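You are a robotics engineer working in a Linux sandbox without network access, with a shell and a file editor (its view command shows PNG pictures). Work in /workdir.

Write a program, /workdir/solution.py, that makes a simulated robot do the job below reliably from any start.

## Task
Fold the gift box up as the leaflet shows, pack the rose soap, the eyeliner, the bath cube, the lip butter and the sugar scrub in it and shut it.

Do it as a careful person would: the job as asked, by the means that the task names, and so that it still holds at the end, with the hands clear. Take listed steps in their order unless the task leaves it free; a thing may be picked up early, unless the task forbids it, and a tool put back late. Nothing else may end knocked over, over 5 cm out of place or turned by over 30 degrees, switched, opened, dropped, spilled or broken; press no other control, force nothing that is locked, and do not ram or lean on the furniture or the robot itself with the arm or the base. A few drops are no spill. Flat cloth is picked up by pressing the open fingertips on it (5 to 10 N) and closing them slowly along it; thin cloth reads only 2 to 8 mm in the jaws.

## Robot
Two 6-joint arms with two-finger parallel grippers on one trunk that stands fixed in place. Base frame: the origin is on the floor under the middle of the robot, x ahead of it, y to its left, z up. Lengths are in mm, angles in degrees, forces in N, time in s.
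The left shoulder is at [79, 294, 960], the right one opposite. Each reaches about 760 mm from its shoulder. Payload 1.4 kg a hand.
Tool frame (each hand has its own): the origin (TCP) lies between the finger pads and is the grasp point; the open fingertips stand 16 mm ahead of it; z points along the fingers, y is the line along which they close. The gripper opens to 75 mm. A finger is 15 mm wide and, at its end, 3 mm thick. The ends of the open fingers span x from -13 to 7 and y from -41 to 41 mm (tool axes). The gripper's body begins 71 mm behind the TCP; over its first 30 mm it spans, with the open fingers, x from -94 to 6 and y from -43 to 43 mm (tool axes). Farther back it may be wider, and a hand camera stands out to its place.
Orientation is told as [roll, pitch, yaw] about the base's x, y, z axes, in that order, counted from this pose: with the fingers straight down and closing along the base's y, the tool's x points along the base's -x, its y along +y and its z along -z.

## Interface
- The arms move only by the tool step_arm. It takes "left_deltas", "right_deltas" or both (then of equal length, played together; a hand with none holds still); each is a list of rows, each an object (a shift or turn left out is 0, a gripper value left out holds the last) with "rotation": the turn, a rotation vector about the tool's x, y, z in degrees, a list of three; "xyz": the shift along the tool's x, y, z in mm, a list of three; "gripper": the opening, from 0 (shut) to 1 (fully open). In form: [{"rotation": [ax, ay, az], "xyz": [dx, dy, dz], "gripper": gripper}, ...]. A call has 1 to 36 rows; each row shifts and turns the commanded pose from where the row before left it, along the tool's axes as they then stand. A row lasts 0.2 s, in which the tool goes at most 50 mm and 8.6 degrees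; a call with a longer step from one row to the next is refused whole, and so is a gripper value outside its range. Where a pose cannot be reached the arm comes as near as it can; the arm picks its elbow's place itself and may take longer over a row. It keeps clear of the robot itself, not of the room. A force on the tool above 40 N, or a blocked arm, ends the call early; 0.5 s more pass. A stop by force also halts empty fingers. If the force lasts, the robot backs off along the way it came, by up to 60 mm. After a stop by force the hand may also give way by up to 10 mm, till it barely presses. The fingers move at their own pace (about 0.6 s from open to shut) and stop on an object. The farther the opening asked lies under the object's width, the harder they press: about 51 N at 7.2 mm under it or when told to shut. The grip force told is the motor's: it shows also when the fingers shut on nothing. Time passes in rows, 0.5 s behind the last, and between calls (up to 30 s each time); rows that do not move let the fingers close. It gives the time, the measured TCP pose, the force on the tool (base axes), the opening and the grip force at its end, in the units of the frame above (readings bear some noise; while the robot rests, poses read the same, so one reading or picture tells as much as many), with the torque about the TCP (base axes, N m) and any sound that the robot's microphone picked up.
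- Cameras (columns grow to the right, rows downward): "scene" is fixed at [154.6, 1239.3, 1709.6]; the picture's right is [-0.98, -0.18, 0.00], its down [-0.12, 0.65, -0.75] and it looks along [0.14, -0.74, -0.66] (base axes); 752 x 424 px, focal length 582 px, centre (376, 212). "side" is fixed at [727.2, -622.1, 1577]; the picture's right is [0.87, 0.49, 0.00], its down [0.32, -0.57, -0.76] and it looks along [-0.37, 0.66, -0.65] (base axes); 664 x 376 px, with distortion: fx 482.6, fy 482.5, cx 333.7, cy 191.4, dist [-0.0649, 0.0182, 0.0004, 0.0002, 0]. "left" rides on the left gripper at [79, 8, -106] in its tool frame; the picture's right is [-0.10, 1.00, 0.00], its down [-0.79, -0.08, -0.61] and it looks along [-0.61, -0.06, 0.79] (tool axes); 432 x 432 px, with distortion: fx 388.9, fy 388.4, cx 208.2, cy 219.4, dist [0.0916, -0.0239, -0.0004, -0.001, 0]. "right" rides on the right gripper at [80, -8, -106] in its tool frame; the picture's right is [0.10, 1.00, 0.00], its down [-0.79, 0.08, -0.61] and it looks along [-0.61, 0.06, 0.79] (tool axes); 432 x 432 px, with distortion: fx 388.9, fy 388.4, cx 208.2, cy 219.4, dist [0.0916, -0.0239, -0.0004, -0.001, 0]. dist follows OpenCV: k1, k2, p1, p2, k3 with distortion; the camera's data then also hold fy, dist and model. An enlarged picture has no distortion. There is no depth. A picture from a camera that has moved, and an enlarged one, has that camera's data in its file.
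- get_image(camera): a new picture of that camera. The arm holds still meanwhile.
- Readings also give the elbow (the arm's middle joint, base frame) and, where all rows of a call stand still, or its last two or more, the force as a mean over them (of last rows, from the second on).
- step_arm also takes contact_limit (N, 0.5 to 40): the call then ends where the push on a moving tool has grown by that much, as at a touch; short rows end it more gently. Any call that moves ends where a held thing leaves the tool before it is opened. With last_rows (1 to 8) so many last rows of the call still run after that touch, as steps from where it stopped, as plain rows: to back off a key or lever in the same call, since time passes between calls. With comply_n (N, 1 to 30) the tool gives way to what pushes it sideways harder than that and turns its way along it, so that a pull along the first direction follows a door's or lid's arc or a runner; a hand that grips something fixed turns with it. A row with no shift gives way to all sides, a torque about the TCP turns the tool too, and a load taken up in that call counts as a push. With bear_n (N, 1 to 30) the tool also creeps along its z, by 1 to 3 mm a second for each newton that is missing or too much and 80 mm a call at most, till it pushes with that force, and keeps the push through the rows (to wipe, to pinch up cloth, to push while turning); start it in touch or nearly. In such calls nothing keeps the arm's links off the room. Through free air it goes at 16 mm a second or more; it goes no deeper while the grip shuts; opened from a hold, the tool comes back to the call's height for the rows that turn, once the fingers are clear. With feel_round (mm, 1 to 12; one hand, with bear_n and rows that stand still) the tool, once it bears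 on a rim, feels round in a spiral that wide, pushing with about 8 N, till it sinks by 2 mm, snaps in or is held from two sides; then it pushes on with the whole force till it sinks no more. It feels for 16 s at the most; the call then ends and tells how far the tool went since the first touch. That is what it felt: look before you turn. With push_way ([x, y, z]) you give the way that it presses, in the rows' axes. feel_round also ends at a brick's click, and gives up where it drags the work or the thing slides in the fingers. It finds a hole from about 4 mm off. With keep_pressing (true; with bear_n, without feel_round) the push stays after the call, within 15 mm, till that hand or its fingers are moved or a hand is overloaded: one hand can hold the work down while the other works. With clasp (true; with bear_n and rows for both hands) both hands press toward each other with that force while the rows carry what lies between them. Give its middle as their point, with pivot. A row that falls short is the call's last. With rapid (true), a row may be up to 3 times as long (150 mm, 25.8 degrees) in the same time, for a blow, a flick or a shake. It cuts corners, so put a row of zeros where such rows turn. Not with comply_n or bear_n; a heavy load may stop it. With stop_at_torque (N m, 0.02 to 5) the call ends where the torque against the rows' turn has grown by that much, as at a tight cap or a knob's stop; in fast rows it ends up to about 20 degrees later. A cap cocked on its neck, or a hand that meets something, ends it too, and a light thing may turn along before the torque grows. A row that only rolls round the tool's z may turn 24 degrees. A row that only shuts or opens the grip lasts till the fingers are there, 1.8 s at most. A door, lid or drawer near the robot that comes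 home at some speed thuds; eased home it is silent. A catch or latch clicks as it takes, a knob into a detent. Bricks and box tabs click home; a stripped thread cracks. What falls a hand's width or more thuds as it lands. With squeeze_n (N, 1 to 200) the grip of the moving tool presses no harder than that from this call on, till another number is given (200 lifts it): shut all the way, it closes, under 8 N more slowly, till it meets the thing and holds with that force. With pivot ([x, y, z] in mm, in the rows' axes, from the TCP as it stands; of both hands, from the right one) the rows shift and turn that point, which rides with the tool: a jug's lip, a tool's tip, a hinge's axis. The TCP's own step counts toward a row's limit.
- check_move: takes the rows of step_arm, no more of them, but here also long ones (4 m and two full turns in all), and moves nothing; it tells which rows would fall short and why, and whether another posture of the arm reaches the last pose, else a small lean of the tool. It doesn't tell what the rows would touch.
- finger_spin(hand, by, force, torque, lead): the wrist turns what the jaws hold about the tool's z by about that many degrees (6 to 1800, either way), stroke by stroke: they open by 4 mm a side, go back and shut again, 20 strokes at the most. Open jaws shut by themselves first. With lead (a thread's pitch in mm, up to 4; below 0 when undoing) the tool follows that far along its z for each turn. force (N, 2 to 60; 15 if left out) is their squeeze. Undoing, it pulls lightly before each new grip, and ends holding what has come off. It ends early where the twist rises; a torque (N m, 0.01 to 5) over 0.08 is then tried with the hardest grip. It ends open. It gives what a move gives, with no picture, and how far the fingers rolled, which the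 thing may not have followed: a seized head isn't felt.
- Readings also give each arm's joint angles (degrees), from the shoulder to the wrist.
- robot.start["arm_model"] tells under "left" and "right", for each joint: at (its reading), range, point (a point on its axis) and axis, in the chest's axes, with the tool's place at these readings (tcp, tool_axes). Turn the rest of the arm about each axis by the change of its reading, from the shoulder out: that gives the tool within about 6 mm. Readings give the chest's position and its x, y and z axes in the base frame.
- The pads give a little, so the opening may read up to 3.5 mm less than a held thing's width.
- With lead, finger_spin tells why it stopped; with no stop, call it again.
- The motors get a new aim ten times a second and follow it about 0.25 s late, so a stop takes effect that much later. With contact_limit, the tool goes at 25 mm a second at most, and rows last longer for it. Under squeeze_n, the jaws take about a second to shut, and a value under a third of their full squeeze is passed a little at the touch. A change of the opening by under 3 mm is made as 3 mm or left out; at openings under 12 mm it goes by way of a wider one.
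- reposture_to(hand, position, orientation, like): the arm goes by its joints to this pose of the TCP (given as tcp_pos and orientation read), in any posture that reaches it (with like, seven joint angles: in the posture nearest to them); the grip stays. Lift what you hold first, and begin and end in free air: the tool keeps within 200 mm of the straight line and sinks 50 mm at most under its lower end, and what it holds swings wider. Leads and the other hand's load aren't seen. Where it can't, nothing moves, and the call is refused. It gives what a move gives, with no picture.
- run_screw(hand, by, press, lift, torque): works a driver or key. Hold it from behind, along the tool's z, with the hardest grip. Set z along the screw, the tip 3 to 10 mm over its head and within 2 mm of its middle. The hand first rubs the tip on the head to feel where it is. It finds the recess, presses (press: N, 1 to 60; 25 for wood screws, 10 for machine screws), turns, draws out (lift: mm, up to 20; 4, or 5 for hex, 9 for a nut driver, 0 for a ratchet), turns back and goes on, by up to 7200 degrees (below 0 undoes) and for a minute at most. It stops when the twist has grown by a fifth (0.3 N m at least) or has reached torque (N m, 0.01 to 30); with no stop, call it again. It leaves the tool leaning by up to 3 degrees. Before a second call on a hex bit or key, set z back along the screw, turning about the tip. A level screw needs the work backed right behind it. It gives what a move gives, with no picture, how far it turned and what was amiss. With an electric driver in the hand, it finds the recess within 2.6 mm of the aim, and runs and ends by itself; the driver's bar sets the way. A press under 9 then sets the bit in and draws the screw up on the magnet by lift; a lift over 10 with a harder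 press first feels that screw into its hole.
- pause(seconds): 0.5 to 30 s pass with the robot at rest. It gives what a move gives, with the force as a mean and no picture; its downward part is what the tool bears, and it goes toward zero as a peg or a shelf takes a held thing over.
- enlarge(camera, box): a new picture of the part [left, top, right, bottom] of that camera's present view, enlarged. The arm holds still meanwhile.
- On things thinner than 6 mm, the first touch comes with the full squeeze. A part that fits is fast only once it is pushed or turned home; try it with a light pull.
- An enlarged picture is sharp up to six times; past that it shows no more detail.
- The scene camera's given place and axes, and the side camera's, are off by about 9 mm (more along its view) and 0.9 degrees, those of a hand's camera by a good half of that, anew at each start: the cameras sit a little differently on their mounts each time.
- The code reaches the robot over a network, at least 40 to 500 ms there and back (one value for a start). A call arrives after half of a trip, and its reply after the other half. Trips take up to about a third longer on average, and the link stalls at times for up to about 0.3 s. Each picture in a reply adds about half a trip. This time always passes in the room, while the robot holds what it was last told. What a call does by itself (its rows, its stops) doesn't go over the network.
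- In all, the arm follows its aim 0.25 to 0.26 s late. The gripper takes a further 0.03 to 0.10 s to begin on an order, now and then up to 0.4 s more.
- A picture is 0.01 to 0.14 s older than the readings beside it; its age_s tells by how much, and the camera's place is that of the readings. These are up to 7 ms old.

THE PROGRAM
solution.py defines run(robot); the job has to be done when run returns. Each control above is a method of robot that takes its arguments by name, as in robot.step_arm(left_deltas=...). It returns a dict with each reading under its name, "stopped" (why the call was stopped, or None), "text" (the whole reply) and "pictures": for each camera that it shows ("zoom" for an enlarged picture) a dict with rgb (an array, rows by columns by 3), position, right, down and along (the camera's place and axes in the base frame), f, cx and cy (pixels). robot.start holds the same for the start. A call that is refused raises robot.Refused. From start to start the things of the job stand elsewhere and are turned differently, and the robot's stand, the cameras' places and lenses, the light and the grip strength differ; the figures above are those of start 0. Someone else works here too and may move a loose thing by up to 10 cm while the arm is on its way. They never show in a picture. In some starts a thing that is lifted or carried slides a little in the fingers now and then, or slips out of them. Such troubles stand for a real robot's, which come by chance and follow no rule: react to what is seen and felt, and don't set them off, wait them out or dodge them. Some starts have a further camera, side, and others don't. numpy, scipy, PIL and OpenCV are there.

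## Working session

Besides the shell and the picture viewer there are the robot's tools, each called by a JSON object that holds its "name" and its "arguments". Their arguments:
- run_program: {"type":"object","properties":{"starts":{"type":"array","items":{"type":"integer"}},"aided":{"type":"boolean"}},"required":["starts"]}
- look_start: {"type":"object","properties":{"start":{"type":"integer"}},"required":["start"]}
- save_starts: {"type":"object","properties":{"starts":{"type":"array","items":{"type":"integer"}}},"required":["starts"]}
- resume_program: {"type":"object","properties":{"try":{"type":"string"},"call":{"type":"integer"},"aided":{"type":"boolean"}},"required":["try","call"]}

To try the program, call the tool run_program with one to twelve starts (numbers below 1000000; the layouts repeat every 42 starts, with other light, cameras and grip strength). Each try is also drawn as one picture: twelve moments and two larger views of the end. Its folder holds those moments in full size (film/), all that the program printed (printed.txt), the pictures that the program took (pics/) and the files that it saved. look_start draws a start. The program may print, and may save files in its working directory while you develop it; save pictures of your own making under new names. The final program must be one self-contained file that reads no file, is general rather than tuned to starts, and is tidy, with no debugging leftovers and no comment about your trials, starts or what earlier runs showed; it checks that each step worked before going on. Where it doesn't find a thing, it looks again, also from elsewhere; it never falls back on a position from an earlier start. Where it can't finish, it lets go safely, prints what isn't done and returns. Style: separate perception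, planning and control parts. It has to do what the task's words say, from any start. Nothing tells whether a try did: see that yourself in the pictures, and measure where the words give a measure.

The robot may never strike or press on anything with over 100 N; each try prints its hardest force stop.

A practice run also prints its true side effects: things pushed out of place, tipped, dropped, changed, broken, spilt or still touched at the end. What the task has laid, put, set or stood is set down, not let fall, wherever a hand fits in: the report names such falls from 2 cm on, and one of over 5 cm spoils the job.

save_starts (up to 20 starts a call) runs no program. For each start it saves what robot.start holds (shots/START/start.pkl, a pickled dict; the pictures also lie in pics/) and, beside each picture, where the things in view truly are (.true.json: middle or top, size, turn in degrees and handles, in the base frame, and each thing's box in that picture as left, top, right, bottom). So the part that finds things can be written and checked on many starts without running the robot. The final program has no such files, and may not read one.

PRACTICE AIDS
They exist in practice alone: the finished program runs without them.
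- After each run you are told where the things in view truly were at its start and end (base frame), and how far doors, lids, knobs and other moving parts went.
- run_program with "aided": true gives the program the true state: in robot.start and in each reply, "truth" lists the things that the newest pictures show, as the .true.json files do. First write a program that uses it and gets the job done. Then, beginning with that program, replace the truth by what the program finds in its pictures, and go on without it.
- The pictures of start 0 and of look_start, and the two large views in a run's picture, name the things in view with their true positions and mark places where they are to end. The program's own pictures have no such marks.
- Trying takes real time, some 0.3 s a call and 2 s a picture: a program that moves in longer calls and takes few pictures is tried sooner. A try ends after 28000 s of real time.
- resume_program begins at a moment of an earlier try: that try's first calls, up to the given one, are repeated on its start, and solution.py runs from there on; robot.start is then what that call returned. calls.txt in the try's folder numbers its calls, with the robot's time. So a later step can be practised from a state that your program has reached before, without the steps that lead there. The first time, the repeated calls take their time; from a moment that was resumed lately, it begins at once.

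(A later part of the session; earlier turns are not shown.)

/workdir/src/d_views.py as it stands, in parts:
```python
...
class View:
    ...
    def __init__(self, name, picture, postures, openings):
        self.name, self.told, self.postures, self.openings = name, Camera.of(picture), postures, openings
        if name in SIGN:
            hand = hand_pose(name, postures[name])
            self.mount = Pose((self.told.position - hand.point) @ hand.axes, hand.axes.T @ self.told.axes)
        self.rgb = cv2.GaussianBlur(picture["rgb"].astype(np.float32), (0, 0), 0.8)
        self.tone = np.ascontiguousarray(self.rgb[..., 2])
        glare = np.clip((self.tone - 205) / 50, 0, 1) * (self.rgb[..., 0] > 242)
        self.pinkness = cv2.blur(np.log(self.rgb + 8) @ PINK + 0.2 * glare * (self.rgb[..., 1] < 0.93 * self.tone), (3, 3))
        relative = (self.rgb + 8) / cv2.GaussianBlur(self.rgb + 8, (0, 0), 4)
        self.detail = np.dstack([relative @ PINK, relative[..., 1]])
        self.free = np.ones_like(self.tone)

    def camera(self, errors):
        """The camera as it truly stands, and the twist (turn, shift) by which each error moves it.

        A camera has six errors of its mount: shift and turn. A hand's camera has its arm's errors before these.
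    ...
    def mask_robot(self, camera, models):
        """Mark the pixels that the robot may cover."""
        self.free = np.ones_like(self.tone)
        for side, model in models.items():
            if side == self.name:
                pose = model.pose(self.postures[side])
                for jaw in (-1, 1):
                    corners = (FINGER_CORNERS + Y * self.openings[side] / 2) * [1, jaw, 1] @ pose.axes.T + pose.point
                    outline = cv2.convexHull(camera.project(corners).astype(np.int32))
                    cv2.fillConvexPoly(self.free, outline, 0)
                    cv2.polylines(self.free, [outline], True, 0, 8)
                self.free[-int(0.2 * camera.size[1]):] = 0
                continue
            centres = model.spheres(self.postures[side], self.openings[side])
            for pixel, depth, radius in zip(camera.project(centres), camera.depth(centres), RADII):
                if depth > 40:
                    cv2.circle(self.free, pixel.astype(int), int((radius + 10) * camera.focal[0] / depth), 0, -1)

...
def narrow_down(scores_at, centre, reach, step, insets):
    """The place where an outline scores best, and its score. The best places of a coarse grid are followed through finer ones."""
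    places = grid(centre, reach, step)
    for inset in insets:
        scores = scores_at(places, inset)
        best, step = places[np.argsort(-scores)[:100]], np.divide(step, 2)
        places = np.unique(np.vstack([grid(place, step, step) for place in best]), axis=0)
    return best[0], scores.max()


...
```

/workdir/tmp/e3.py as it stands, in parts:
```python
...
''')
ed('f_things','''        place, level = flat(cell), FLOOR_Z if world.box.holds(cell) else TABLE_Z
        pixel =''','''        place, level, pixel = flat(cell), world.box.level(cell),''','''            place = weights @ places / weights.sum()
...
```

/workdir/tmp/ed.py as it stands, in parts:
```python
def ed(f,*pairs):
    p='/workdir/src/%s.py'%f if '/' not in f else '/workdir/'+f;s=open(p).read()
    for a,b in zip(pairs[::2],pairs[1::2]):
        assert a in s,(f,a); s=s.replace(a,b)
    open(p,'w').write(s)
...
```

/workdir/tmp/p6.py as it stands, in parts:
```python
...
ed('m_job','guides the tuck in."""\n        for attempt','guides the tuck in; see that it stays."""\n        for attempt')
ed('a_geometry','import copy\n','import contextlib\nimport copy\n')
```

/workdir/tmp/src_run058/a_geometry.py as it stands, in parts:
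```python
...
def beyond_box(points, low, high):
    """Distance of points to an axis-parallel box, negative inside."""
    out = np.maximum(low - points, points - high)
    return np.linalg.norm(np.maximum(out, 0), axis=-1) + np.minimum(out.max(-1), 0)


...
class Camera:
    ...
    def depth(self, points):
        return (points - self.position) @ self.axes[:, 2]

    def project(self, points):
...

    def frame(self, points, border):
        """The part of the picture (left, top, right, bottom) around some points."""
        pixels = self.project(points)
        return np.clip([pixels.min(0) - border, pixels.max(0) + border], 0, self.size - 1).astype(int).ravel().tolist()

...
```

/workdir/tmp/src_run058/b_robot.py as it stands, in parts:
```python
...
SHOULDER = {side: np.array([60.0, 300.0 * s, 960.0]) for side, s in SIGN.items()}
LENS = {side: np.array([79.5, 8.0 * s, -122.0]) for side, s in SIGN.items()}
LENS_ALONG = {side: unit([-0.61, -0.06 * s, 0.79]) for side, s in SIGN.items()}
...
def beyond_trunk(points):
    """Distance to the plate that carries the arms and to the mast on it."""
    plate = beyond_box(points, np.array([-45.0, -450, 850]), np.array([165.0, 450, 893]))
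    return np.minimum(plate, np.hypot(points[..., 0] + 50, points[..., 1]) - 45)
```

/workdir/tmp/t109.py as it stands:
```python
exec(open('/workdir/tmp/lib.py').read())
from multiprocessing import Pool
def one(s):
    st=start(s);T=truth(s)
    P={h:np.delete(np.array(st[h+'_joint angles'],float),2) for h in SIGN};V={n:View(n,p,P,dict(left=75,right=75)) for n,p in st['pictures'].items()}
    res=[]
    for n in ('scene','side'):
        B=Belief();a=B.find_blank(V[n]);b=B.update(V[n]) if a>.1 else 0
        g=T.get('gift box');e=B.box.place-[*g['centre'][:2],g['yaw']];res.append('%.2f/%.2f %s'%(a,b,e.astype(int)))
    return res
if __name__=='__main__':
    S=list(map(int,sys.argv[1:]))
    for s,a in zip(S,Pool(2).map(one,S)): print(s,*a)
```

View /workdir/tmp/m.png

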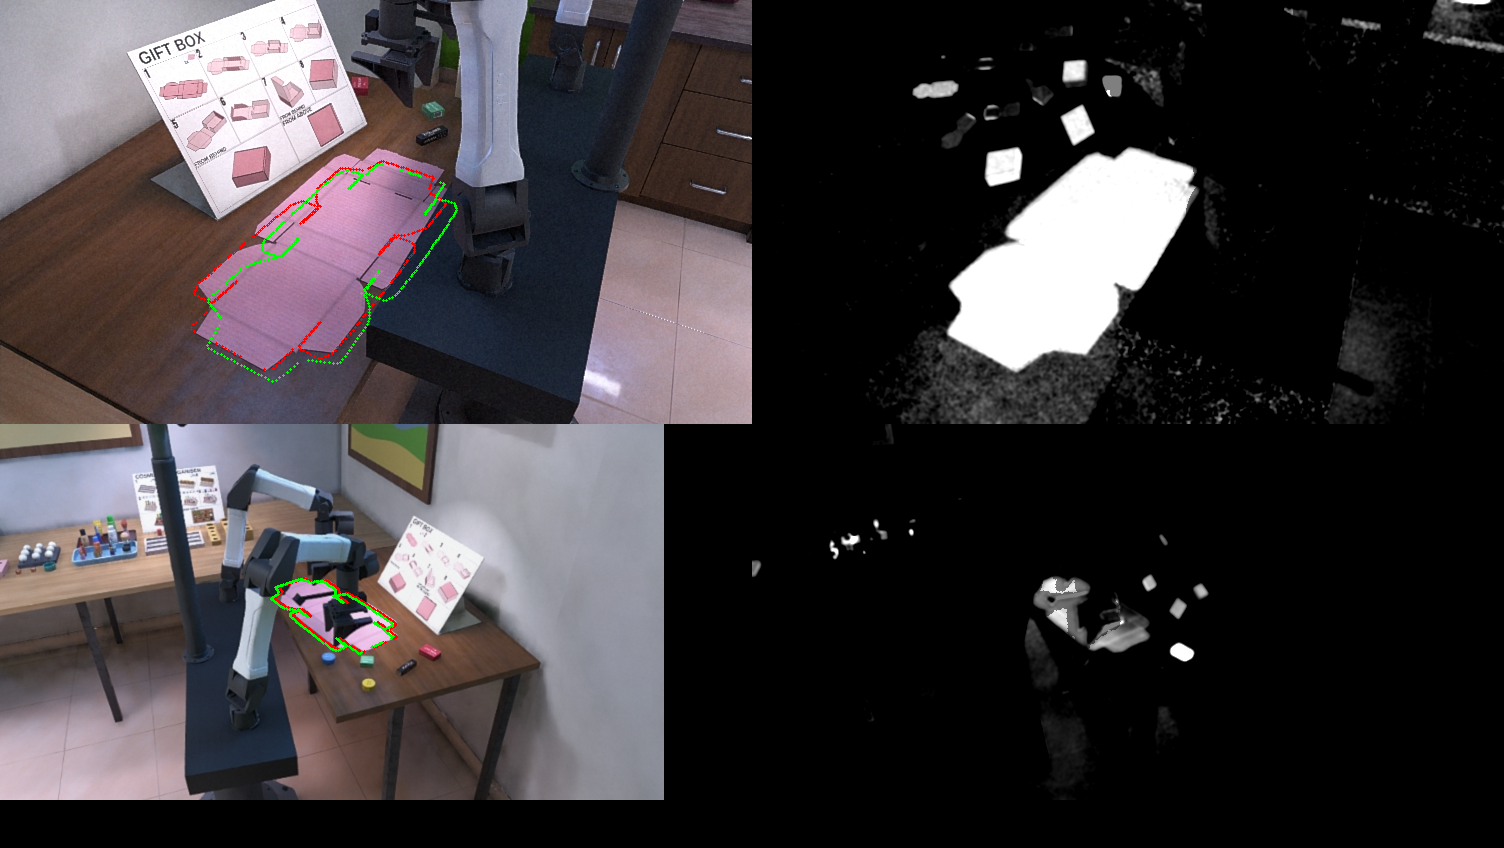

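```bash
cd /workdir && sed -i 's/np.argsort(-scores)\[:100\]/np.argsort(-scores)[:60]/' src/d_views.py && python3 - <<'EOF'
import sys;sys.path.insert(0,'tmp')
from ed import *
ed('b_robot','''    plate = beyond_box(points, np.array([-45.0, -450, 850]), np.array([165.0, 450, 893]))
    return np.minimum(plate, np.hypot''','''    return np.minimum(beyond_box(points, *PLATE), np.hypot''',
'LENS = {side','PLATE = np.array([[-45.0, -450, 850], [165.0, 450, 893]])\nLENS = {side')
ed('d_views','''        self.free = np.ones_like(self.tone)
        for side, model''','''        self.free = np.ones_like(self.tone)
        plate = np.array(list(itertools.product(*PLATE.T)))
        if camera.depth(plate).min() > 40:
            cv2.fillConvexPoly(self.free, camera.hull(plate), 0)
        for side, model''','outline = cv2.convexHull(camera.project(corners).astype(np.int32))','outline = camera.hull(corners)')
ed('f_things','cv2.convexHull(camera.project(corners).astype(np.int32))','camera.hull(corners)')
ed('a_geometry','    def frame(self, points, border):','''    def hull(self, points):
        return cv2.convexHull(self.project(points).astype(np.int32))

    def frame(self, points, border):''')
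EOF
python3 tmp/t109.py $(seq 504 543) $(seq 0 41) | tr '/' ' ' | sed 's/\[[^]]*\]//g' | awk '$2<0.2||$3<0.8||$4<0.2||$5<0.8'; cat src/h_folds.py src/i_pairs.py
```

```text
521 0.16 0.84  0.44 0.83 
534 0.66 0.94  0.20 0.75 
537 0.69 0.99  0.31 0.76 
3 0.39 0.93  0.19 0.77 
7 0.55 0.99  0.19 0.91 
11 0.28 0.34  0.63 0.92 
26 0.59 0.96  0.11 0.95 
31 0.56 0.88  0.29 0.78 


# ======================================================================================
# Planning: folding with one hand
# ======================================================================================
# A crease keeps about two thirds of what it is bent beyond 15 degrees, so each flap is bent well past upright.

HOLD = 21.0
HOVER = 72.0


def rest_angle(peak):
    return max(0.65 * (peak - 15), 0.0)


@dataclass(frozen=True)
class Flap:
    """A flap that one hand can fold: the panel it hangs on, its creases, and spots on its crease and edge."""
    parent: str
    creases: tuple
    hinge: tuple
    edge: tuple
    spots: tuple
    peak: float

    def section(self, box, spot=0.0):
        """Point on the crease, outward direction, length and angle of the flap at a spot along it."""
        outward = flat(PANELS[self.creases[0]].outward)
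        along = spot * np.abs(cross(outward, UP))[:2]
        hinge, edge = box.on(self.parent, *(self.hinge + along)), box.on(self.creases[-1], *(self.edge + along))
        outward, chord = box.axes @ outward, edge - hinge
        return hinge + UP * CARD / 2, outward, np.linalg.norm(chord), np.degrees(np.arctan2(chord[2], chord @ outward))

    def angle(self, box):
        return self.section(box)[3]


FLAPS = {"inner": Flap("front", ("top", "inner"), (0, -139.5), (0, -197.4), (0, -12, 12), 150),
         "tuck": Flap("lid", ("tuck",), (0, 302.4), (0, 347.3), (0, -25, 25), 112)}
for _name, _sign in (("right", 1), ("left", -1)):
    FLAPS[_name + " side"] = Flap("base", (_name + " side",), (81.5 * _sign, 0), (134.6 * _sign, 0), (0, -40, 40), 148)
    FLAPS[_name + " wing"] = Flap("lid", (_name + " wing",), (76.8 * _sign, 237), (122.2 * _sign, 237), (0, -25, 25), 150)


@dataclass(frozen=True, eq=False)
class Stroke:
    """One hand bends a flap: the inner finger holds the card down, the outer one carries the flap's edge up.

    The hand tilts, as far as `top`, about the inner fingertip, which stands `inside` the crease.
    """
    side: str
    flap: Flap
    spot: float
    hinge: np.ndarray
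    outward: np.ndarray
    length: float
    angle: float
    top: float
    lean: float
    flip: int

    def renewed(self, box):
        hinge, outward, _, _ = self.flap.section(box, self.spot)
        return replace(self, hinge=hinge, outward=outward)

    def at(self, tilt, width, load=0.0):
        contact = np.array([7 * np.sign(self.lean), -self.flip * (width / 2 + 2.5), 0])
        anchor = self.hinge - self.outward * (self.inside + 2.5)
        return Step(Pose.placing(contact, anchor, hand_axes(self.outward, tilt, self.lean, self.flip)), width, -load * UP, contact)

    @property
    def hover(self):
        return self.start.shifted(UP * HOVER)

    def press(self):
        return self.start.pressing(-7 * UP).line(self.start.pressing(-self.load * UP), 2)

    def release(self):
        opened = self.at(self.last_tilt, JAWS)
        return (self.steps()[-1].line(opened.pressing(-7 * UP), 4) + [opened]
                + opened.line(self.at(self.last_tilt / 2, JAWS).shifted(UP * HOVER / 2), 4) + [replace(self.hover, opening=JAWS)])

    def key_steps(self):
        return [self.at(self.top + 4, self.start.opening, self.load), self.start.pressing(-self.load * UP), self.at(self.top, JAWS), self.hover]

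    def room(self, world):
        return world.room(self.side, self.key_steps(), (self.flap.parent, *self.flap.creases))


class Pry(Stroke):
    """The stroke for a flap that lies low: its edge is squeezed toward the crease and sticks to the outer pad."""
    inside, load, squeeze, best_top, seconds = 3.0, HOLD, 14.0, 50, 0

    @property
    def outcome(self):
        return self.angle + 14, 12

    @property
    def span(self):
        return self.inside + self.length * cosd(self.angle)

    @property
    def first_tilt(self):
        """The tilt at which the inner fingertip is on the card and the outer one on the table."""
        return -np.degrees(CARD / (self.span + 7))

    @property
    def last_tilt(self):
        return self.top

    @property
    def start(self):
        return self.at(self.first_tilt, self.span + 7)

    @property
    def peak(self):
        return self.angle + self.top

    def squeezed(self, tilt, width):
        return replace(self.at(tilt, width, HOLD), opening=self.span - 18)

    def press(self):
        return super().press() + [self.squeezed(self.first_tilt, self.span + slack) for slack in (7, 0)]

    def steps(self):
        gripped = self.press()[-1]
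        seated = replace(gripped, contact=gripped.contact * [1, -1, 1])
        way = gripped.line(seated, 2) + seated.line(gripped, 2) if self.angle < 4 else []
        return way + [self.squeezed(tilt, self.span - 2) for tilt in (0, 4, 8, 13, *np.linspace(18, self.top, int(self.top / 7)))]


class Sweep(Stroke):
    """The stroke for a flap that stands half up: the outer finger sweeps it over toward the inner one."""

    @property
    def squeeze(self):
        return 17.0 if self.flap.peak > 100 else 6.0

    @property
    def seconds(self):
        return 5 if self.peak > 139 else 2 if self.flap.peak < 100 else 0

    @property
    def outcome(self):
        return (83, 4) if self.flap.peak < 100 else (max(rest_angle(self.peak) - 3, self.angle), 12)

    @property
    def load(self):
        return HOLD if self.inside < 36 else 14.0

    @property
    def best_top(self):
        return 25 if self.flap.peak < 100 else 45 if self.inside < 36 else 35

    @property
    def inside(self):
        return min(JAWS - 7 - self.length * cosd(self.angle), self.length + 4, 52)

    @property
    def last_tilt(self):
        return self.bends()[-1][0]

    @property
    def start(self):
        return self.at(0, JAWS)

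    @property
    def peak(self):
        return self.flap.peak if self.inside * sind(self.top) > 16 else min(self.flap.peak, 92 + self.top)

    def width(self, tilt, angle):
        """The jaws' width at which the outer finger holds the flap at an angle."""
        if angle - tilt <= 90:
            return self.inside * cosd(tilt) + self.length * cosd(angle - tilt) + 1.5 * sind(angle - tilt) - 3 * sind(tilt)
        return (self.inside * sind(angle) + 1.5) / sind(angle - tilt)

    def bends(self):
        """Tilt of the hand and angle of the flap along the stroke; at first the flap's edge sticks to the pad."""
        tilts = np.linspace(0, self.top, int(self.top / 4) + 2)
        carried = tilts + np.degrees(np.arcsin(np.minimum(sind(self.angle) + self.inside * sind(tilts) / self.length, 0.8)))
        way = [(tilt, max(angle, self.angle)) for tilt, angle in zip(tilts, carried) if angle < self.peak]
        radius = 0.72 * self.length
        for angle in np.linspace(way[-1][1], self.peak, int((self.peak - way[-1][1]) / 5) + 2)[1:]:
            tilt = np.degrees(np.arctan2(radius * sind(angle), self.inside + radius * cosd(angle)))
            way.append((min(self.top, tilt) if angle > 130 else self.top, angle))
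        return way

    def steps(self):
        way = []
        for tilt, angle in self.bends():
            over = np.clip((angle - 100) / 40, 0, 1)
            step = self.at(tilt, self.width(tilt, angle), self.load + over * (HOLD + 2 - self.load))
            way.append(replace(step, opening=max(step.opening - 8 - 8 * over, 0)))
        return self.start.pressing(-self.load * UP).line(way[0], 3) + way[1:]


def plan_stroke(world, flap, misses=0, side="left"):
    """The stroke that bends a flap well, in a posture in which the arm is not too stiff to dose its push.

    The more strokes have missed, the more a good posture is worth, and each time another spot is preferred.
    """
    best, kind = Plan(), Pry if flap.angle(world.box) < 30 - min(misses, 3) else Sweep
    worth, preferred = 2**min(misses, 3), flap.spots[misses % len(flap.spots)]
    for lean, spot, flip in itertools.product((0, 15, -15, 30), flap.spots, (1, -1)):
        stroke = kind(side, flap, spot, *flap.section(world.box, spot), 0, lean, flip)
        if joint_room(world.models[side].posture(stroke.start.pose)) < 3:
            continue
        cost = (0.4 * worth * abs(lean) + 0.04 * abs(spot - preferred)
                + (12 if kind is Pry else 6) * max(world.stiffness(side, stroke.start) - 1.8, 0))
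        for top in range(stroke.best_top, 20, -5):
            if cost >= best.cost:
                break
            stroke = replace(stroke, top=top)
            room = stroke.room(world.alone(side))
            if room > 0 and cost + 0.3 * max(10 - room, 0) < best.cost:
                best = Plan(cost + 0.3 * max(10 - room, 0), (stroke,))
            cost += 5 * worth
    return best


# ======================================================================================
# Planning: folding with two hands
# ======================================================================================

@dataclass(frozen=True, eq=False)
class Move:
    """What one hand does: it comes from `hover` to the first of its steps; `work` names the panels it may touch.

    `boxes` holds the box's state at each step. The hand stays a while after `peak` steps, so that the crease sets.
    """
    side: str
    hover: Step
    steps: list
    work: tuple
    cost: float
    boxes: list = None
    peak: int = None

    def key_steps(self):
        return self.steps[:-1:max(len(self.steps) // 8, 1)] + [self.steps[-1], self.hover]

    def room(self, world):
        if not self.boxes:
            return world.room(self.side, self.key_steps(), self.work)
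        room = replace(world, box=self.boxes[0]).room(self.side, [self.hover, self.steps[0]], self.work)
        for i in range(len(self.steps) - 1, 0, -4):
            if room > 0:
                room = min(room, replace(world, box=self.boxes[i]).room(self.side, [self.steps[i]], self.work))
        return room


def feasible(world, moves, count):
    """The cheapest moves that an arm can make, with their cost and spheres."""
    found = []
    for move in sorted(moves, key=lambda move: move.cost):
        room = move.room(world)
        if room > 0:
            found.append((move.cost + 0.5 * max(12 - room, 0), move, world.spheres(move.side, move.key_steps())))
            if len(found) == count:
                break
    return found


def plan_one(world, moves):
    """The best of some moves while the other arm stays where it is."""
    plans = [Plan(cost + 0.03 * world.effort(move.side, world.posture(move.side, move.hover)), (move,))
             for cost, move, _ in feasible(world, moves, 10)]
    return min(plans, key=lambda plan: plan.cost, default=Plan())


def plan_pair(world, holds, moves):
    """The best pair of a hold for one hand and a move for the other."""
    best, pairs = Plan(), []
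    for side in SIGN:
        if found := feasible(world.alone(side), [move for move in moves if move.side == side], 30):
            pairs += itertools.product(feasible(world.alone(OTHER[side]), [hold for hold in holds if hold.side != side], 200), found)
    for (hold_cost, hold, holding), (move_cost, move, moving) in sorted(pairs, key=lambda pair: pair[0][0] + pair[1][0]):
        if hold_cost + move_cost >= best.cost:
            break
        room = min((between_arms(moving, centres) - RADII).min() for centres in holding[:-1])
        cost = hold_cost + move_cost + 0.5 * max(20 - room, 0)
        if room > 0 and cost < best.cost:
            best = Plan(cost, (hold, move))
    return best


def holds_on(box, side, spots, force):
    """Ways to press panels that lie on the table down with the shut fingers; a spot is panel, u, v and cost."""
    holds = []
    for (name, u, v, cost), yaw, lean in itertools.product(spots, range(0, 360, 30), (0, 15, -15, 28, -28)):
        step = fingertip_at(box.at(u, v, CARD), hand_axes(heading(yaw), 0, lean), -UP, force)
        hover = step.pressing(NO_FORCE).shifted(UP * HOVER)
        holds.append(Move(side, hover, [step], (name, "front", "top"), cost + 0.5 * abs(lean)))
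    return holds


def ear_pushes(box, side, ear, peak):
    """Ways to push an ear round with the shut fingers.

    At first the fingertips lead and push low and far out, or else the side wall would tip in and jam the ear on the card
    below. That matters less once the wall's other ear props it.
    """
    signs = np.sign(PANELS[ear].hinge)
    propped = any(box[name] > 50 for name in NAMES[1:] if PANELS[name].parent == PANELS[ear].parent)
    angles = np.linspace(box[ear] - 24, peak, int((peak - box[ear]) / 12) + 4)
    bent = [box.bent({ear: angle}) for angle in angles]
    touches = [(b.on(ear, *signs * [81.5 + 12, 83.2 + np.interp(b[ear], (45, 90), (47, 44))], -CARD / 2),
                b.rotations[INDEX[ear], :, 2]) for b in bent]
    touches = [(flat(point, max(point[2], TABLE_Z + 11)), toward) for point, toward in touches]
    outward, inward = signs[0] * box.axes[:, 0], -signs[1] * box.axes[:, 1]
    moves = []
    for yaw, lean, slant in itertools.product(range(-120, 121, 20), (0, 12, -12, 24), (0, 8, 16, -10)):
        upright = hand_axes(turn(UP * yaw) @ cross(inward, UP), 0, lean)
        slanted = [turn(cross(UP, outward) * slant * np.clip((100 - angle) / 70, 0, 1)) @ upright for angle in angles]
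        early = max(finger_lead(axes, unit(flat(toward)), 38) for axes, (_, toward) in zip(slanted[1:5], touches[1:]))
        leads = [max(finger_lead(axes, toward, 38), 0) for axes, (_, toward) in zip(slanted, touches)]
        if max(leads) < 26:
            steps = [fingertip_at(point - toward * lead, axes, toward, 0.01 * max(angle, 0))
                     for (point, toward), lead, axes, angle in zip(touches, leads, slanted, angles)]
            cost = 0.2 * abs(lean) + 0.1 * abs(slant) + 0.4 * max(leads[5:], default=0) + max(early + 2, 0)
            cost += 0 if propped else max(abs(yaw + 24 * signs.prod()) - 17, 0) * np.interp(early, (-10, -2), (0, 1.5))
            moves.append(Move(side, steps[0].shifted(UP * 60), steps, (ear,), cost))
    return moves


def plan_ear(world, ear):
    """One hand holds the blank down while the other pushes an ear in."""
    box, sign = world.box, np.sign(PANELS[ear].hinge[0])
    if "front" in ear:
        holds = holds_on(box, "left", [("base", -30 * sign, 40, 0), ("back", 0, 125, 0), ("lid", 0, 170, 3)], 22)
        holds += holds_on(box, "right", [("inner", -55 * sign, -175, 10), ("inner", -20 * sign, -185, 10)], 22)
    else:
        name, v = ("front", -120) if box["front"] < 20 else ("base", -45)
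        holds = holds_on(box, "right", [(name, u, v, 0) for u in (0, -45, 45)], 22)
    return plan_pair(world, holds, [move for side in SIGN for move in ear_pushes(box, side, ear, 150)])


# Angles of the front wall, its top and the inner wall; how far out the finger bears on that; tilt and opening of the hand.
ROLL = ((50, 3, 20, 24, 42, 0), (70, 3, 20, 27, 30, 0), (86, 4, 22, 29, 15, 0), (89, 13, 38, 30, 10, 26), (87, 28, 42, 33, 8, 46),
        (85, 36, 56, 36, 5, 52), (85, 38, 75, 37, 0, 52), (86, 42, 92, 38, 0, 46), (88, 46, 106, 39, 0, 36), (89, 52, 116, 41, 0, 24),
        (90, 58, 120, 43, 0, 13))
FRONT_WALL = ("front", "top", "inner", "left front ear", "right front ear")
CREASE = 120.0  # the moment at which a long crease yields, in N mm


def front_rolls(box, side):
    """Ways to raise the front wall and roll the inner wall over the ears.

    The shut fingers lift the flap and carry it up. Then the jaws open: the inner finger wipes the inner wall over and
    down, starting near its root so that the wall's top bends first, and the outer one comes down behind the wall.
    An inner wall that is bent already wouldn't carry the flap up, so then the jaws come open and the outer finger helps.
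    """
    outward = -box.axes[:, 1]
    straight = box["top"] + box["inner"] < 45
    _, reach, height = box.local(box.on("inner", 0, -197.4 if straight else -168, -CARD / 2))
    if straight:
        reach, low = min(reach, -176), np.clip(height / 2 - 2, 4, 28)
        lead = (reach - 10, low, 45), (reach + 8, low, 45), (-168, 28, 48)
    else:
        low = max(height + 6, 38)
        lead = (reach - 40, low, 45), (reach, low, 45), (-81, 72, 45), (-57, 74, 45), (-47, 63, 22)
    keys = [(box.at(0, v, up), NO_FORCE, tilt, 0 if straight else 46) for v, up, tilt in lead]
    for front, top, inner, radius, tilt, opening in ROLL if straight else ROLL[7:]:
        bent = box.bent({"front": front, "top": top, "inner": inner})
        slope = front + top + inner
        wipe = np.clip(abs(slope - 180) / 60, 0, 0.5)
        force = np.array([0, -wipe, 1]) * CREASE / (radius + 7) if opening else UP * CREASE / (radius + 60)
        keys.append((bent.on("inner", 0, -146.3 - radius, -CARD / 2 - 2.5 * max(sind(slope - tilt), 0)),
                     bent.rotations[INDEX["inner"]] @ force, tilt, opening))
    moves = []
    for u, lean, flip in itertools.product((-50, -42, -56), (22, 30, 14), (1, -1)):
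        steps = []
        for point, force, tilt, opening in keys:
            contact = np.array([7 * np.sign(lean), -flip * opening / 2, 0])
            pose = Pose.placing(contact, point + u * box.axes[:, 0], hand_axes(outward, -tilt, lean, flip))
            steps.append(Step(pose, opening, force, contact))
        moves.append(Move(side, steps[0].shifted(UP * 45), steps + [replace(steps[-1], opening=0)], FRONT_WALL,
                          0.3 * abs(u + 50) + 0.8 * abs(lean - 22)))
    return moves


def ridge_presses(box, side):
    """Ways to press the far end of the rolled wall's top down with the shut fingers."""
    presses = []
    for u, yaw, lean, tilt in itertools.product((72, 64), range(0, 360, 15), (0, 12, -12, 24, -24), (0, 12, -12)):
        step = Step(Pose(box.at(u, -80, 60), box.axes @ hand_axes(heading(yaw), tilt, lean)), 0)
        presses.append(Move(side, step.shifted(UP * 40), [step], FRONT_WALL + ("right side",),
                            0.4 * abs(lean) + 0.4 * abs(tilt) + 20 * abs(sind(yaw))))
    return presses


def plan_roll(world):
    """The left hand holds the floor down while the right one rolls the front wall, and then presses that wall home."""
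    box = world.box
    world, rolled = (replace(world, box=box.bent(dict(zip(FRONT_WALL, angles)))) for angles in ((0, 0, 20), ROLL[-1][:3]))
    rolls, presses = [], ridge_presses(box, "left")
    for _, roll, _ in feasible(world.alone("right"), front_rolls(box, "right"), 4):
        pinch = roll.steps[-2]
        press = plan_one(rolled.with_arm("right", world.posture("right", pinch), pinch.opening), presses)
        if press.moves:
            rolls.append(replace(roll, cost=roll.cost + press.cost))
    spots = [("base", u, v, 0.1 * (v - 30) + 0.2 * (u + 45)) for u in (0, -25, -45) for v in (30, 48)]
    return plan_pair(world, holds_on(box, "left", spots, 26), rolls)
```

```bash
cd /workdir && cat src/j_lid.py
```

```text
# ======================================================================================
# Planning: the lid
# ======================================================================================

LID_LENGTH, TUCK_LENGTH = 162.9, 44.9
LID_CREASE, RIDGE = np.array([86.5, 54.5]), np.array([-78.0, 56.0])  # v and height; the ridge is the front wall's inner edge
HOOKED = 14.0
TUCKED, SHUT = 169.0, 182.0


def swung(box, angle):
    """The box with the lid swung up from the table: first the back wall rises, then the lid bends. At 180 it is level."""
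    back = min(angle - box["lid"], 90)
    return box.bent({"back": back, "lid": angle - back})


def swing(box):
    return box["back"] + box["lid"]


def lid_lifts(box, side, peak=62):
    """Ways to take the lid by its tuck, lift it off the table with the back wall, and let it down till it rests."""
    angles = np.r_[np.linspace(box["back"], peak, 14), np.linspace(peak, rest_angle(peak), 6)[1:]]
    boxes = [box.bent({"back": angle, "tuck": min(box["tuck"], max(110 - angle, box["tuck"] - 20))}) for angle in angles]
    moves = []
    for u, lean, flip in itertools.product((0, -35, 35), (0, 15, -15, 30, -30), (1, -1)):
        steps = [Step(Pose(b.on("tuck", u, 302.4 + 20) + b.rotations[INDEX["lid"], :, 1] * b["back"] / 30,
                           hand_axes(box.axes[:, 1], swing(b) + b["tuck"] - 90, lean, flip)), 0) for b in boxes]
        opened = replace(steps[0], opening=24)
        moves.append(Move(side, Step(opened.pose.backed(50), 24), [opened, steps[0]] + steps, ("tuck",),
                          0.1 * abs(u) + 0.4 * abs(lean), boxes[:1] * 2 + boxes, 16))
    return moves


def lid_push(box, axes, u, reach, moment=CREASE):
    """The step at which the shut fingers bear on the outside of the lid, `reach` from its crease."""
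    toward = box.rotations[INDEX["lid"], :, 2]
    lead = max(finger_lead(axes, toward, LID_LENGTH - reach), 0)
    return fingertip_at(box.on("lid", u, 139.5 + reach, -CARD / 2 - lead), axes, toward, moment / reach)


def behind_lid(box, step):
    """The step from which fingers come under the lid, clear of its end."""
    v = ((box.corners() - step.pose.point) @ box.axes[:, 1]).max()
    return step.pressing(NO_FORCE).shifted((max(v, 0) + 25) * box.axes[:, 1] + 15 * UP)


def back_pushes(box, side):
    """Ways to push the back wall upright.

    A push on the lid may bend the lid's crease instead. So the fingers only lift the lid out of their way,
    run down it, and push on the wall itself.
    """
    moves = []
    for slant, u, lean, flip in itertools.product((60, 53, 46), (0, 30, -30), (0, 15, -15), (1, -1)):
        axes, steep = hand_axes(box.axes[:, 1], -slant, lean, flip), max(126 - slant + box["lid"] / 4, swing(box))
        keys = np.r_[np.linspace((max(swing(box) - 8, 7), 130), (steep, 130), 12), np.linspace((steep, 130), (steep, 50), 6)[1:]]
        boxes = [swung(box, angle) for angle, _ in keys]
        steps = [lid_push(b, axes, u, reach, CREASE / 2) for b, (_, reach) in zip(boxes, keys)]
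        steps += steps[-1].line(Step(Pose(box.at(u, 137, 22), axes), 0), 5)
        walls = [box.bent({"back": angle}) for angle in np.linspace(36, 90, 8)]
        steps += [fingertip_at(b.on("back", u, 86.5 + 36, -CARD / 2), axes, b.rotations[INDEX["back"], :, 2], b["back"] / 18) for b in walls]
        boxes += boxes[-1:] * 5 + walls
        hover, peak = behind_lid(box, steps[0]), len(steps)
        steps += steps[-1].pressing(NO_FORCE).line(Step(Pose(box.at(u, 220, 45), axes), 0), 10)
        boxes[len(keys):] = walls[-1:] * (len(steps) - len(keys))
        moves.append(Move(side, hover, steps, ("back", "lid", "tuck"), 0.8 * (60 - slant) + 0.1 * abs(u) + 0.3 * abs(lean), boxes, peak))
    return moves


def astride(box, u, slant, lean, flip, slack=1.5):
    """The step at which the jaws stand astride the front wall, with the inner finger hooked over its ridge."""
    opening = (10 + HOOKED * sind(slant) + slack) / cosd(slant)
    pad = [0, flip * (opening - slack) / 2, -HOOKED]
    return Step(Pose.placing(pad, box.at(u, *RIDGE), hand_axes(box.axes[:, 1], slant, lean, flip)), opening)


def on_finger(box, slant, depth):
    """The box with the tuck's end on the back of the hooked finger, or just before it, at a depth behind the finger's end."""
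    along, across = depth - HOOKED, np.interp(depth, (0, 32, 80), (2.5, 7.5, 22))
    ahead = LID_CREASE[0] - RIDGE[0] + along * sind(slant) - across * cosd(slant)
    up = RIDGE[1] - LID_CREASE[1] + along * cosd(slant) + across * sind(slant)
    cosine = (ahead**2 + up**2 - LID_LENGTH**2 - TUCK_LENGTH**2) / (2 * LID_LENGTH * TUCK_LENGTH)
    tuck = max(np.degrees(np.arccos(min(cosine, 1))), box["tuck"])
    slope = bearing((ahead, up)) + bearing((LID_LENGTH + TUCK_LENGTH * cosd(tuck), TUCK_LENGTH * sind(tuck)))
    return box.bent({"back": 90, "lid": 90 - slope, "tuck": tuck})


def shutting(box):
    """Rows of the box's state, the slant of the hooked finger and how far it is drawn out, and the lid's resistance.

    The lid comes over till the tuck's end is at the hooked finger. That finger rights itself, which bends the tuck,
    and then guides it into the box like a shoehorn.
    """
    first = np.interp(box["tuck"], (30, 60), (55, 41))
    bending = [(on_finger(box, slant, depth), slant, 0, 2) for slant, depth in np.linspace((first, 66), (16, 54), 9)]
    rows = [(swung(box, angle), first, 0, 1) for angle in np.linspace(swing(box) - 8, swing(bending[0][0]), 25)] + bending
    bent = bending[-1][0].bent({"lid": 0, "tuck": 100})
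    rows += [(swung(bent, angle), 16, 0, 3.5) for angle in np.linspace(swing(bending[-1][0]), TUCKED, 11)[1:]]
    rows += [(swung(bent, TUCKED + drawn / 12), 16 + drawn / 3, drawn, 3.5) for drawn in (0, 5, 10, 16, 24, 36, 50)]
    return rows + [(swung(bent, angle), *rows[-1][1:]) for angle in np.linspace(swing(rows[-1][0]), SHUT, 7)[1:]]


def shoehorns(box, side):
    """Ways to hold the box by its front wall and to guide the tuck in."""
    rows, moves = shutting(box), []
    boxes = [row[0].bent({"tuck": 100}) for row in rows]
    for u, lean, flip in itertools.product((0, -20, 20), (0, 12, -12, 24, -24), (1, -1)):
        steps = [astride(box, u, slant, lean, flip, 1.5 + min(drawn, 10)).shifted(UP * drawn) for _, slant, drawn, _ in rows]
        opened = astride(box, u, rows[0][1], lean, flip, 14)
        moves.append(Move(side, opened.shifted(UP * 55), [opened] + steps[1:], FRONT_WALL + ("tuck", "lid"),
                          0.1 * abs(u) + 0.5 * abs(lean), boxes))
    return moves


def lid_pushes(box, side):
    """Ways to push the lid over from behind and down."""
    rows, moves = shutting(box), []
    for u, yaw, slant in itertools.product((0, 30, -30), range(0, 360, 30), (38, 30, 46)):
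        upright, steps = box.axes @ hand_axes(heading(yaw)), []
        for state, _, _, resistance in rows:
            axes = turn(-box.axes[:, 0] * np.interp(swing(state), (110, 150), (slant, 26))) @ upright
            steps.append(lid_push(state, axes, u, np.interp(swing(state), (65, 95), (130, 100)), resistance * CREASE))
        lead = finger_lead(steps[0].pose.axes, rows[0][0].rotations[INDEX["lid"], :, 2], 33)
        moves.append(Move(side, behind_lid(box, steps[0]), steps, ("lid", "tuck"),
                          0.1 * abs(u) + 0.3 * abs(slant - 38) + 0.5 * max(lead, 0), [row[0] for row in rows]))
    return moves


def plan_shut(world):
    return plan_pair(world, shoehorns(world.box, "right"), lid_pushes(world.box, "left"))


def floor_holds(box):
    """Ways for the right hand to hold the floor down, clear of the rising lid."""
    spots = [("base", u, v, 0.1 * (v + 45) + 0.1 * abs(u)) for u in (0, -40, 40) for v in (-45, -20)]
    return [replace(hold, steps=2 * hold.steps, boxes=[box, swung(box, 92)]) for hold in holds_on(box, "right", spots, 20)]


def plan_back(world):
    return plan_pair(world, floor_holds(world.box), back_pushes(world.box, "left"))


def plan_lift(world):
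    """The lid is lifted off the table where the back wall can then be raised, and the box be packed and shut."""
    box = world.box
    lifted, standing = (replace(world, box=swung(box, angle)) for angle in (20, 42))
    later = packing_cost(standing)
    for planner, state in ((plan_shut, standing), (plan_back, lifted)):
        if later == np.inf or (later := later + planner(state).cost) == np.inf:
            return Plan()
    plan = plan_pair(world, floor_holds(box), lid_lifts(box, "left"))
    return Plan(plan.cost + later, plan.moves)


# ======================================================================================
# Planning: the gifts
# ======================================================================================

BEDS = {"rose soap": (-28, 36), "eyeliner": (0, -48), "bath cube": (34, 36), "lip butter": (-30, -11), "sugar scrub": (29, -10)}
LOW_CARRY, HIGH_CARRY = 30.0, 72.0
# Kinds of holds: their leans, skews and tilts, and whether they take the near end.
PLAIN = (0, 15, -15, 30, -30, 42, -45), (0,), (0,), (False,)
AWKWARD = range(-45, 46, 9), (0, 10, -10, 20, -20, 32, -32), (0, 14, -14), (False,)
REMOTE = (36, 42, 46, -36, -42, -46), *AWKWARD[1:3], (True,)


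@dataclass(frozen=True, eq=False)
class Grip:
    """A hand's hold on a gift: the bearing of the jaws in the gift's axes, and the hand's lean and tilt.

    Jaws that come askew turn the gift as they close. A gift at the end of the arm's reach is taken by its `near_end`.
    """
    side: str
    gift: Gift
    across: float
    lean: float
    skew: float
    tilt: float
    near_end: bool

    @property
    def width(self):
        return self.gift.size[0 if self.across % 180 == 0 else 1]

    @property
    def offset(self):
        return self.near_end * (4 if self.gift.round else (sum(self.gift.size[:2]) - self.width) * 0.4)

    @property
    def place(self):
        return self.gift.place + [0, 0, self.skew]

    def step(self, place, level, opening=0.0):
        """Where the hand is when the gift lies at a place."""
        across = heading(place[2] + self.across)
        height = 4 + 6 * cosd(self.lean) + 7 * abs(sind(self.lean)) + self.width / 2 * abs(sind(self.tilt))
        point = flat(place, level + height) + np.sign(self.lean) * self.offset * cross(UP, across)
        return Step(Pose.placing([0, 0, -6], point, hand_axes(across, self.tilt, self.lean)), opening)

    def around(self, gap):
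        width = self.width if self.gift.round else (self.width + 20 * abs(sind(self.skew))) / cosd(self.skew)
        return self.step(self.place, self.gift.level, min(width + 2 * gap, JAWS))

    @property
    def lookout(self):
        """The step at which the open hand points at the gift from above the box's walls."""
        pose = self.around(0).pose
        return Step(pose.backed(-45 / pose.axes[2, 2]).shifted(UP * 12), JAWS)


def grips(world, gift, kind=PLAIN):
    """The holds of a kind that can be taken on a gift where it lies, each with its cost."""
    found = []
    bearings = range(0, 360, 30) if gift.round else (90, 270, 0, 180) if gift.size[0] < 62 else (90, 270)
    for side, *choice in itertools.product(SIGN, bearings, *kind):
        grip = Grip(side, gift, *choice)
        if abs(grip.skew) > (10 if gift.round else 72 - grip.width):
            continue
        step = grip.around(9)
        room = world.without(gift).alone(side).room(side, [step, step.shifted(UP * 35), grip.lookout], ("base",))
        if room > 0:
            cost = 0.5 * (abs(grip.lean) + grip.width + grip.offset - min(room, 10)) + abs(grip.skew) + 2 * abs(grip.tilt)
            found.append((cost + 0.03 * world.effort(side, world.posture(side, step)), grip))
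    return sorted(found, key=lambda pair: pair[0])


def carry_way(world, grip, place, level):
    """Steps that take a gift low over the table, and over the wall of the box where they must, to a place; or None."""
    gift, box, radius = grip.gift, world.box, grip.gift.radius
    start, goal = np.r_[grip.place, gift.level], np.r_[place, level]
    middle = (start + goal)[:2] / 2
    for via in (middle, box.at(0, -160)[:2], middle - [80, 0], middle - [160, 60]):
        legs = np.linalg.norm([via - start[:2], goal[:2] - via], axis=1)
        count = int(max(legs.sum() / 18, abs(goal[2] - start[2]) / 7)) + 3
        way = np.linspace(start, goal, count)
        for axis in (0, 1):
            way[:, axis] = np.interp(np.linspace(0, legs.sum(), count), (0, legs[0], legs.sum()), (start[axis], via[axis], goal[axis]))
        centres = np.c_[way[:, :2], np.full(count, TABLE_Z + LOW_CARRY + 10)]
        way[:, 3] = TABLE_Z + np.interp(box.distances(centres).min(0) - radius, (30, 75), (HIGH_CARRY, LOW_CARRY))
        centres[:, 2] = way[:, 3] + radius
        if min(beyond_leaflet(centres - UP * radius, world.leaflet).min() - 15, box.distances(centres).min() - 4) < radius:
            continue
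        way = np.r_[np.linspace(start, way[0], 4)[1:-1], way, np.linspace(way[-1], goal, 5)[1:]]
        steps = [grip.step(point[:3], point[3], grip.width) for point in way]
        if world.room(grip.side, steps[::-2], ("base",)) > 0:
            return [replace(step, opening=0) for step in steps]
    return None


def best_carry(world, holds, goals, level):
    """The best of some holds and the way on which it takes its gift to one of some places (x, y, yaw, cost), or None."""
    options = []
    for cost, grip in holds:
        free = world.without(grip.gift).alone(grip.side)
        for *place, extra in goals:
            for turned in wrap(place[2] - grip.place[2]) + np.array([0, -360, 360]):
                if abs(turned) < 200:
                    options.append((cost + extra + 0.03 * abs(turned), grip, free, np.r_[place[:2], grip.place[2] + turned]))
    best, best_cost = None, np.inf
    for cost, grip, free, place in sorted(options, key=lambda option: option[0])[::len(options) // 15000 + 1]:
        if cost - 12 >= best_cost:
            break
        released = grip.step(place, level, grip.width + 8)
        room = free.room(grip.side, [released, released.shifted(UP * HOVER)], ("base",))
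        if room > 0 and cost - 2 * min(room, 6) < best_cost and (steps := carry_way(free, grip, place, level)):
            best, best_cost = (grip, place, steps), cost - 2 * min(room, 6)
    return best


def plan_carry(world, gift, goals, level, kinds=(PLAIN, AWKWARD, REMOTE)):
    """The hold on a gift, the place it goes to and the steps that take it there; or None."""
    return next(filter(None, (best_carry(world, grips(world, gift, kind), goals, level) for kind in kinds)), None)


def beds(box, gift):
    """Places for a gift in the box, with their costs."""
    skews = {turned: 0 if gift.round else abs(wrap(turned, gift.period)) for turned in range(0, 360, 15)}
    return [(*box.at(*BEDS[gift.name])[:2], box.place[2] + turned, 0.4 * skew)
            for turned, skew in skews.items() if (gift.size[0] - gift.size[1]) * sind(skew) < 11]


def bedded(box, gift, tolerance):
    return gift.set_down and np.linalg.norm(box.local(gift.middle)[:2] - BEDS[gift.name]) < tolerance


def packing_cost(world):
    """How far the right hand has to lean to reach the farthest bed; it costs more if gifts have to be passed to the left one."""
    gift = next(gift for gift in all_gifts() if BEDS[gift.name] == max(BEDS.values()))
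    gift.found(np.array(beds(world.box, gift)[0][:3]) + [6, 6, 0], FLOOR_Z)
    holds = grips(world, gift, ((24, 33, 42, -24, -33, -42), (0, 30, -30), *PLAIN[2:]))
    return min((0.8 * (abs(grip.lean) - 24) + 50 * (grip.side == "left") for _, grip in holds), default=np.inf)


# ======================================================================================
# Planning: where to work
# ======================================================================================

HOME = np.array([395.0, 135.0, 0.0])  # where both arms reach the box well
HANDY = np.array([420.0, -150.0])  # where the right arm can take any hold on a gift
SIDES = ("left side", "right side")
EARS = ("left back ear", "right back ear", "right front ear", "left front ear")
WINGS = ("left wing", "right wing")
MOVING_COST = 14.0


def slide(box, place):
    """The box on its way to a place."""
    count = int(max(np.linalg.norm((place - box.place)[:2]) / 14, abs(place[2] - box.place[2]) / 3)) + 2
    return [box.moved(between) for between in np.linspace(box.place, place, count)]


def pulls(boxes, side):
    """Ways to slide the box by a side wall that stands."""
    moves = []
    for name, v, lean, flip in itertools.product(SIDES, (0, 35, -35), (0, 15, -15, 30, -30), (1, -1)):
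        if boxes[0][name] > 60:
            sign = PANELS[name].outward[0]
            steps = [Step(Pose(box.on(name, sign * 104, v), hand_axes(sign * box.axes[:, 0], box[name] - 90, lean, flip)), 0) for box in boxes]
            steps[0] = replace(steps[0], opening=30)
            moves.append(Move(side, steps[0].shifted(UP * 55), steps, (name,), 0.05 * abs(v - 20) + 0.3 * abs(lean), boxes))
    return moves


def drags(boxes, side):
    """Ways to slide the flat blank with the open fingertips; it follows best if they bear on its middle."""
    moves, lying = [], tuple(name for name in NAMES if boxes[0].corners([name])[:, 2].max() < FLOOR_Z + 2)
    for u, v, yaw, lean in itertools.product((0, -40, 40, -80), (60, 20, 110), range(0, 360, 30), (0, 15, -15, 30)):
        contact = np.array([7.0 * np.sign(lean), 0, 0])
        poses = [Pose.placing(contact, box.at(u, v, CARD), box.axes @ hand_axes(heading(yaw), 0, lean)) for box in boxes]
        pull = (poses[-1].point - poses[0].point) / max(np.linalg.norm(poses[-1].point - poses[0].point), 15)
        steps = [Step(pose, JAWS, 12 * (0.4 * pull - UP), contact) for pose in poses]
        moves.append(Move(side, Step(poses[0], JAWS).shifted(UP * HOVER), steps, lying, 0.2 * np.hypot(u, v - 60) + 0.4 * abs(lean), boxes))
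    return moves


def plan_slide(world, place):
    boxes = slide(world.box, place)
    return plan_one(world.alone("left"), pulls(boxes, "left") or drags(boxes, "left"))


def beyond_work(points, boxes, spheres=()):
    """Distance of sets of points to some states of the box, as seen from above, and to the spheres of arms at work."""
    listed = points.reshape(-1, 3)
    distances = [box.distances(listed * [1, 1, 0] + UP * (TABLE_Z + height)).min(0) for box in boxes for height in (2, 20)]
    for centres in spheres:
        low = centres[:, 2] - RADII < TABLE_Z + 70
        distances.append((spatial.distance.cdist(listed, centres[low]) - RADII[low]).min(1, initial=np.inf))
    return np.min(distances, 0).reshape(points.shape[:-1]).min(-1)


def in_the_way(gifts, boxes, spheres=()):
    return [gift for gift in gifts if gift.level == TABLE_Z and beyond_work(gift.top(gift.place), boxes, spheres) < 12]


def best_place(world, planner, fixed):
    """The place for the box at which some work is best done, if it is worth moving for, and the plan for that work there.

    Gifts other than the `fixed` ones count as a cost only, since they can be set aside.
    """
    box, bare = world.box, replace(world, gifts=fixed)
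    chosen, best_plan = None, planner(bare)
    best_cost, hoped = best_plan.cost, 28.0
    places = grid(HOME, (100, 180, 20), (20, 45, 10))
    extras = (MOVING_COST + (0 if max(box[name] for name in SIDES) > 60 else 25)
              + np.linalg.norm((places - HOME) * [0.12, 0.06, 0.35], axis=1))
    gap = min(beyond_leaflet(box.carry(EDGE_PANEL, EDGE_POINT), world.leaflet).min() - 2, 15)
    for extra, place in sorted(zip(extras, places), key=lambda pair: pair[0]):
        if extra + 0.8 * min(best_plan.cost, hoped) >= best_cost:
            break
        boxes = [box.moved(between) for between in np.linspace(box.place, place, 6)[1:]]
        overhang = world.table.beyond(boxes[-1].corners(["base"])).max()
        if (overhang > 60 or in_the_way(fixed, boxes)
                or min(beyond_leaflet(b.carry(EDGE_PANEL, EDGE_POINT), world.leaflet).min() for b in boxes) < gap):
            continue
        extra += 6 * len(in_the_way(world.gifts, boxes)) + max(overhang - 30, 0)
        plan, hoped = planner(replace(bare, box=boxes[-1])), hoped + 0.7
        if extra + plan.cost < best_cost:
            nearby = max(planner(replace(bare, box=box.moved(place + shift * X))).cost for shift in (-6, 6))
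            cost = extra + plan.cost + np.clip(nearby - plan.cost, 0, 15)
            if cost < best_cost and plan_slide(bare, place).moves:
                chosen, best_plan, best_cost = place, plan, cost
    return chosen, best_plan


def aside_places(world, gift, boxes, spheres):
    """Free places for a gift, with their costs: best is well clear of all later work, and easy to reach."""
    places = grid((440, -130, gift.place[2]), (240, 300, 0 if gift.round else gift.period / 3), (20, 20, gift.period / 3))
    reach = np.linalg.norm((places - SHOULDER["right"])[:, :2], axis=1)
    known = (world.table.beyond(places) < 12) & (reach < 650)
    places, reach = places[known], reach[known]
    tops = gift.top(places)
    gaps = np.min([other.distance(tops).min(1) for other in world.without(gift).gifts], 0)
    room = np.minimum(beyond_work(tops, boxes[::-3] + boxes[:1], spheres), beyond_leaflet(tops, world.leaflet).min(1) - 10)
    later = beyond_work(tops, [Box.blank(*HOME), Box.blank(*HOME - 60 * Y)])
    shortfalls = np.maximum([70 - later, 45 - gaps, 35 - room, reach - 520, 290 - places[:, 0], world.table.beyond(places) + 10], 0)
    costs = [0.3, 0.4, 0.6, 0.1, 0.3, 0.3] @ shortfalls + 0.03 * np.linalg.norm(places - gift.place, axis=1)
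    free = [(*places[i], costs[i]) for i in np.argsort(costs) if room[i] > 19 and gaps[i] > 15]
    return free[:60] + free[60::len(free) // 100 + 1]


def next_aside(world, gifts, boxes, spheres):
    """One of some gifts that can be set aside, or else a neighbour that hems one in, and the places for it; or None."""
    neighbours = [other for other in world.without(*gifts).gifts for gift in gifts
                  if gift.distance(other.middle) < 110 and len(grips(world.without(other), gift)) > 2 * len(grips(world, gift))]
    for gift in gifts + neighbours:
        places = [place for place in aside_places(world, gift, boxes, spheres) if np.linalg.norm(place[:2] - gift.place[:2]) > 15]
        if plan_carry(world, gift, places, TABLE_Z):
            return gift, places, TABLE_Z
    return None


def halts(world, gift):
    """Places from which a gift can be taken to its bed; failing those, places where it is easier to reach."""
    places = aside_places(world, gift, [world.box], ())
    yield [place for place in places[::2] if plan_carry(
        world.without(gift), replace(gift, place=np.array(place[:3])), beds(world.box, gift), FLOOR_Z, [PLAIN])]
    distances = np.linalg.norm([place[:2] - HANDY for place in [gift.place] + places], axis=1)
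    yield [(*place[:3], distance / 2) for place, distance in zip(places, distances[1:]) if distance < distances[0] - 30]


def next_to_pack(world, gifts):
    """Which of some gifts to carry next, where, and at what level: to its bed, or to where it can be gripped for that."""
    errands = itertools.chain(((gift, beds(world.box, gift), FLOOR_Z) for gift in gifts),
                              ((gift, places, TABLE_Z) for gift in gifts if gift.level == TABLE_Z for places in halts(world, gift)))
    rounds = zip(([PLAIN], [AWKWARD, REMOTE]), itertools.tee(errands))
    return next((errand for kinds, listed in rounds for errand in listed if plan_carry(world, *errand, kinds)), None)
```

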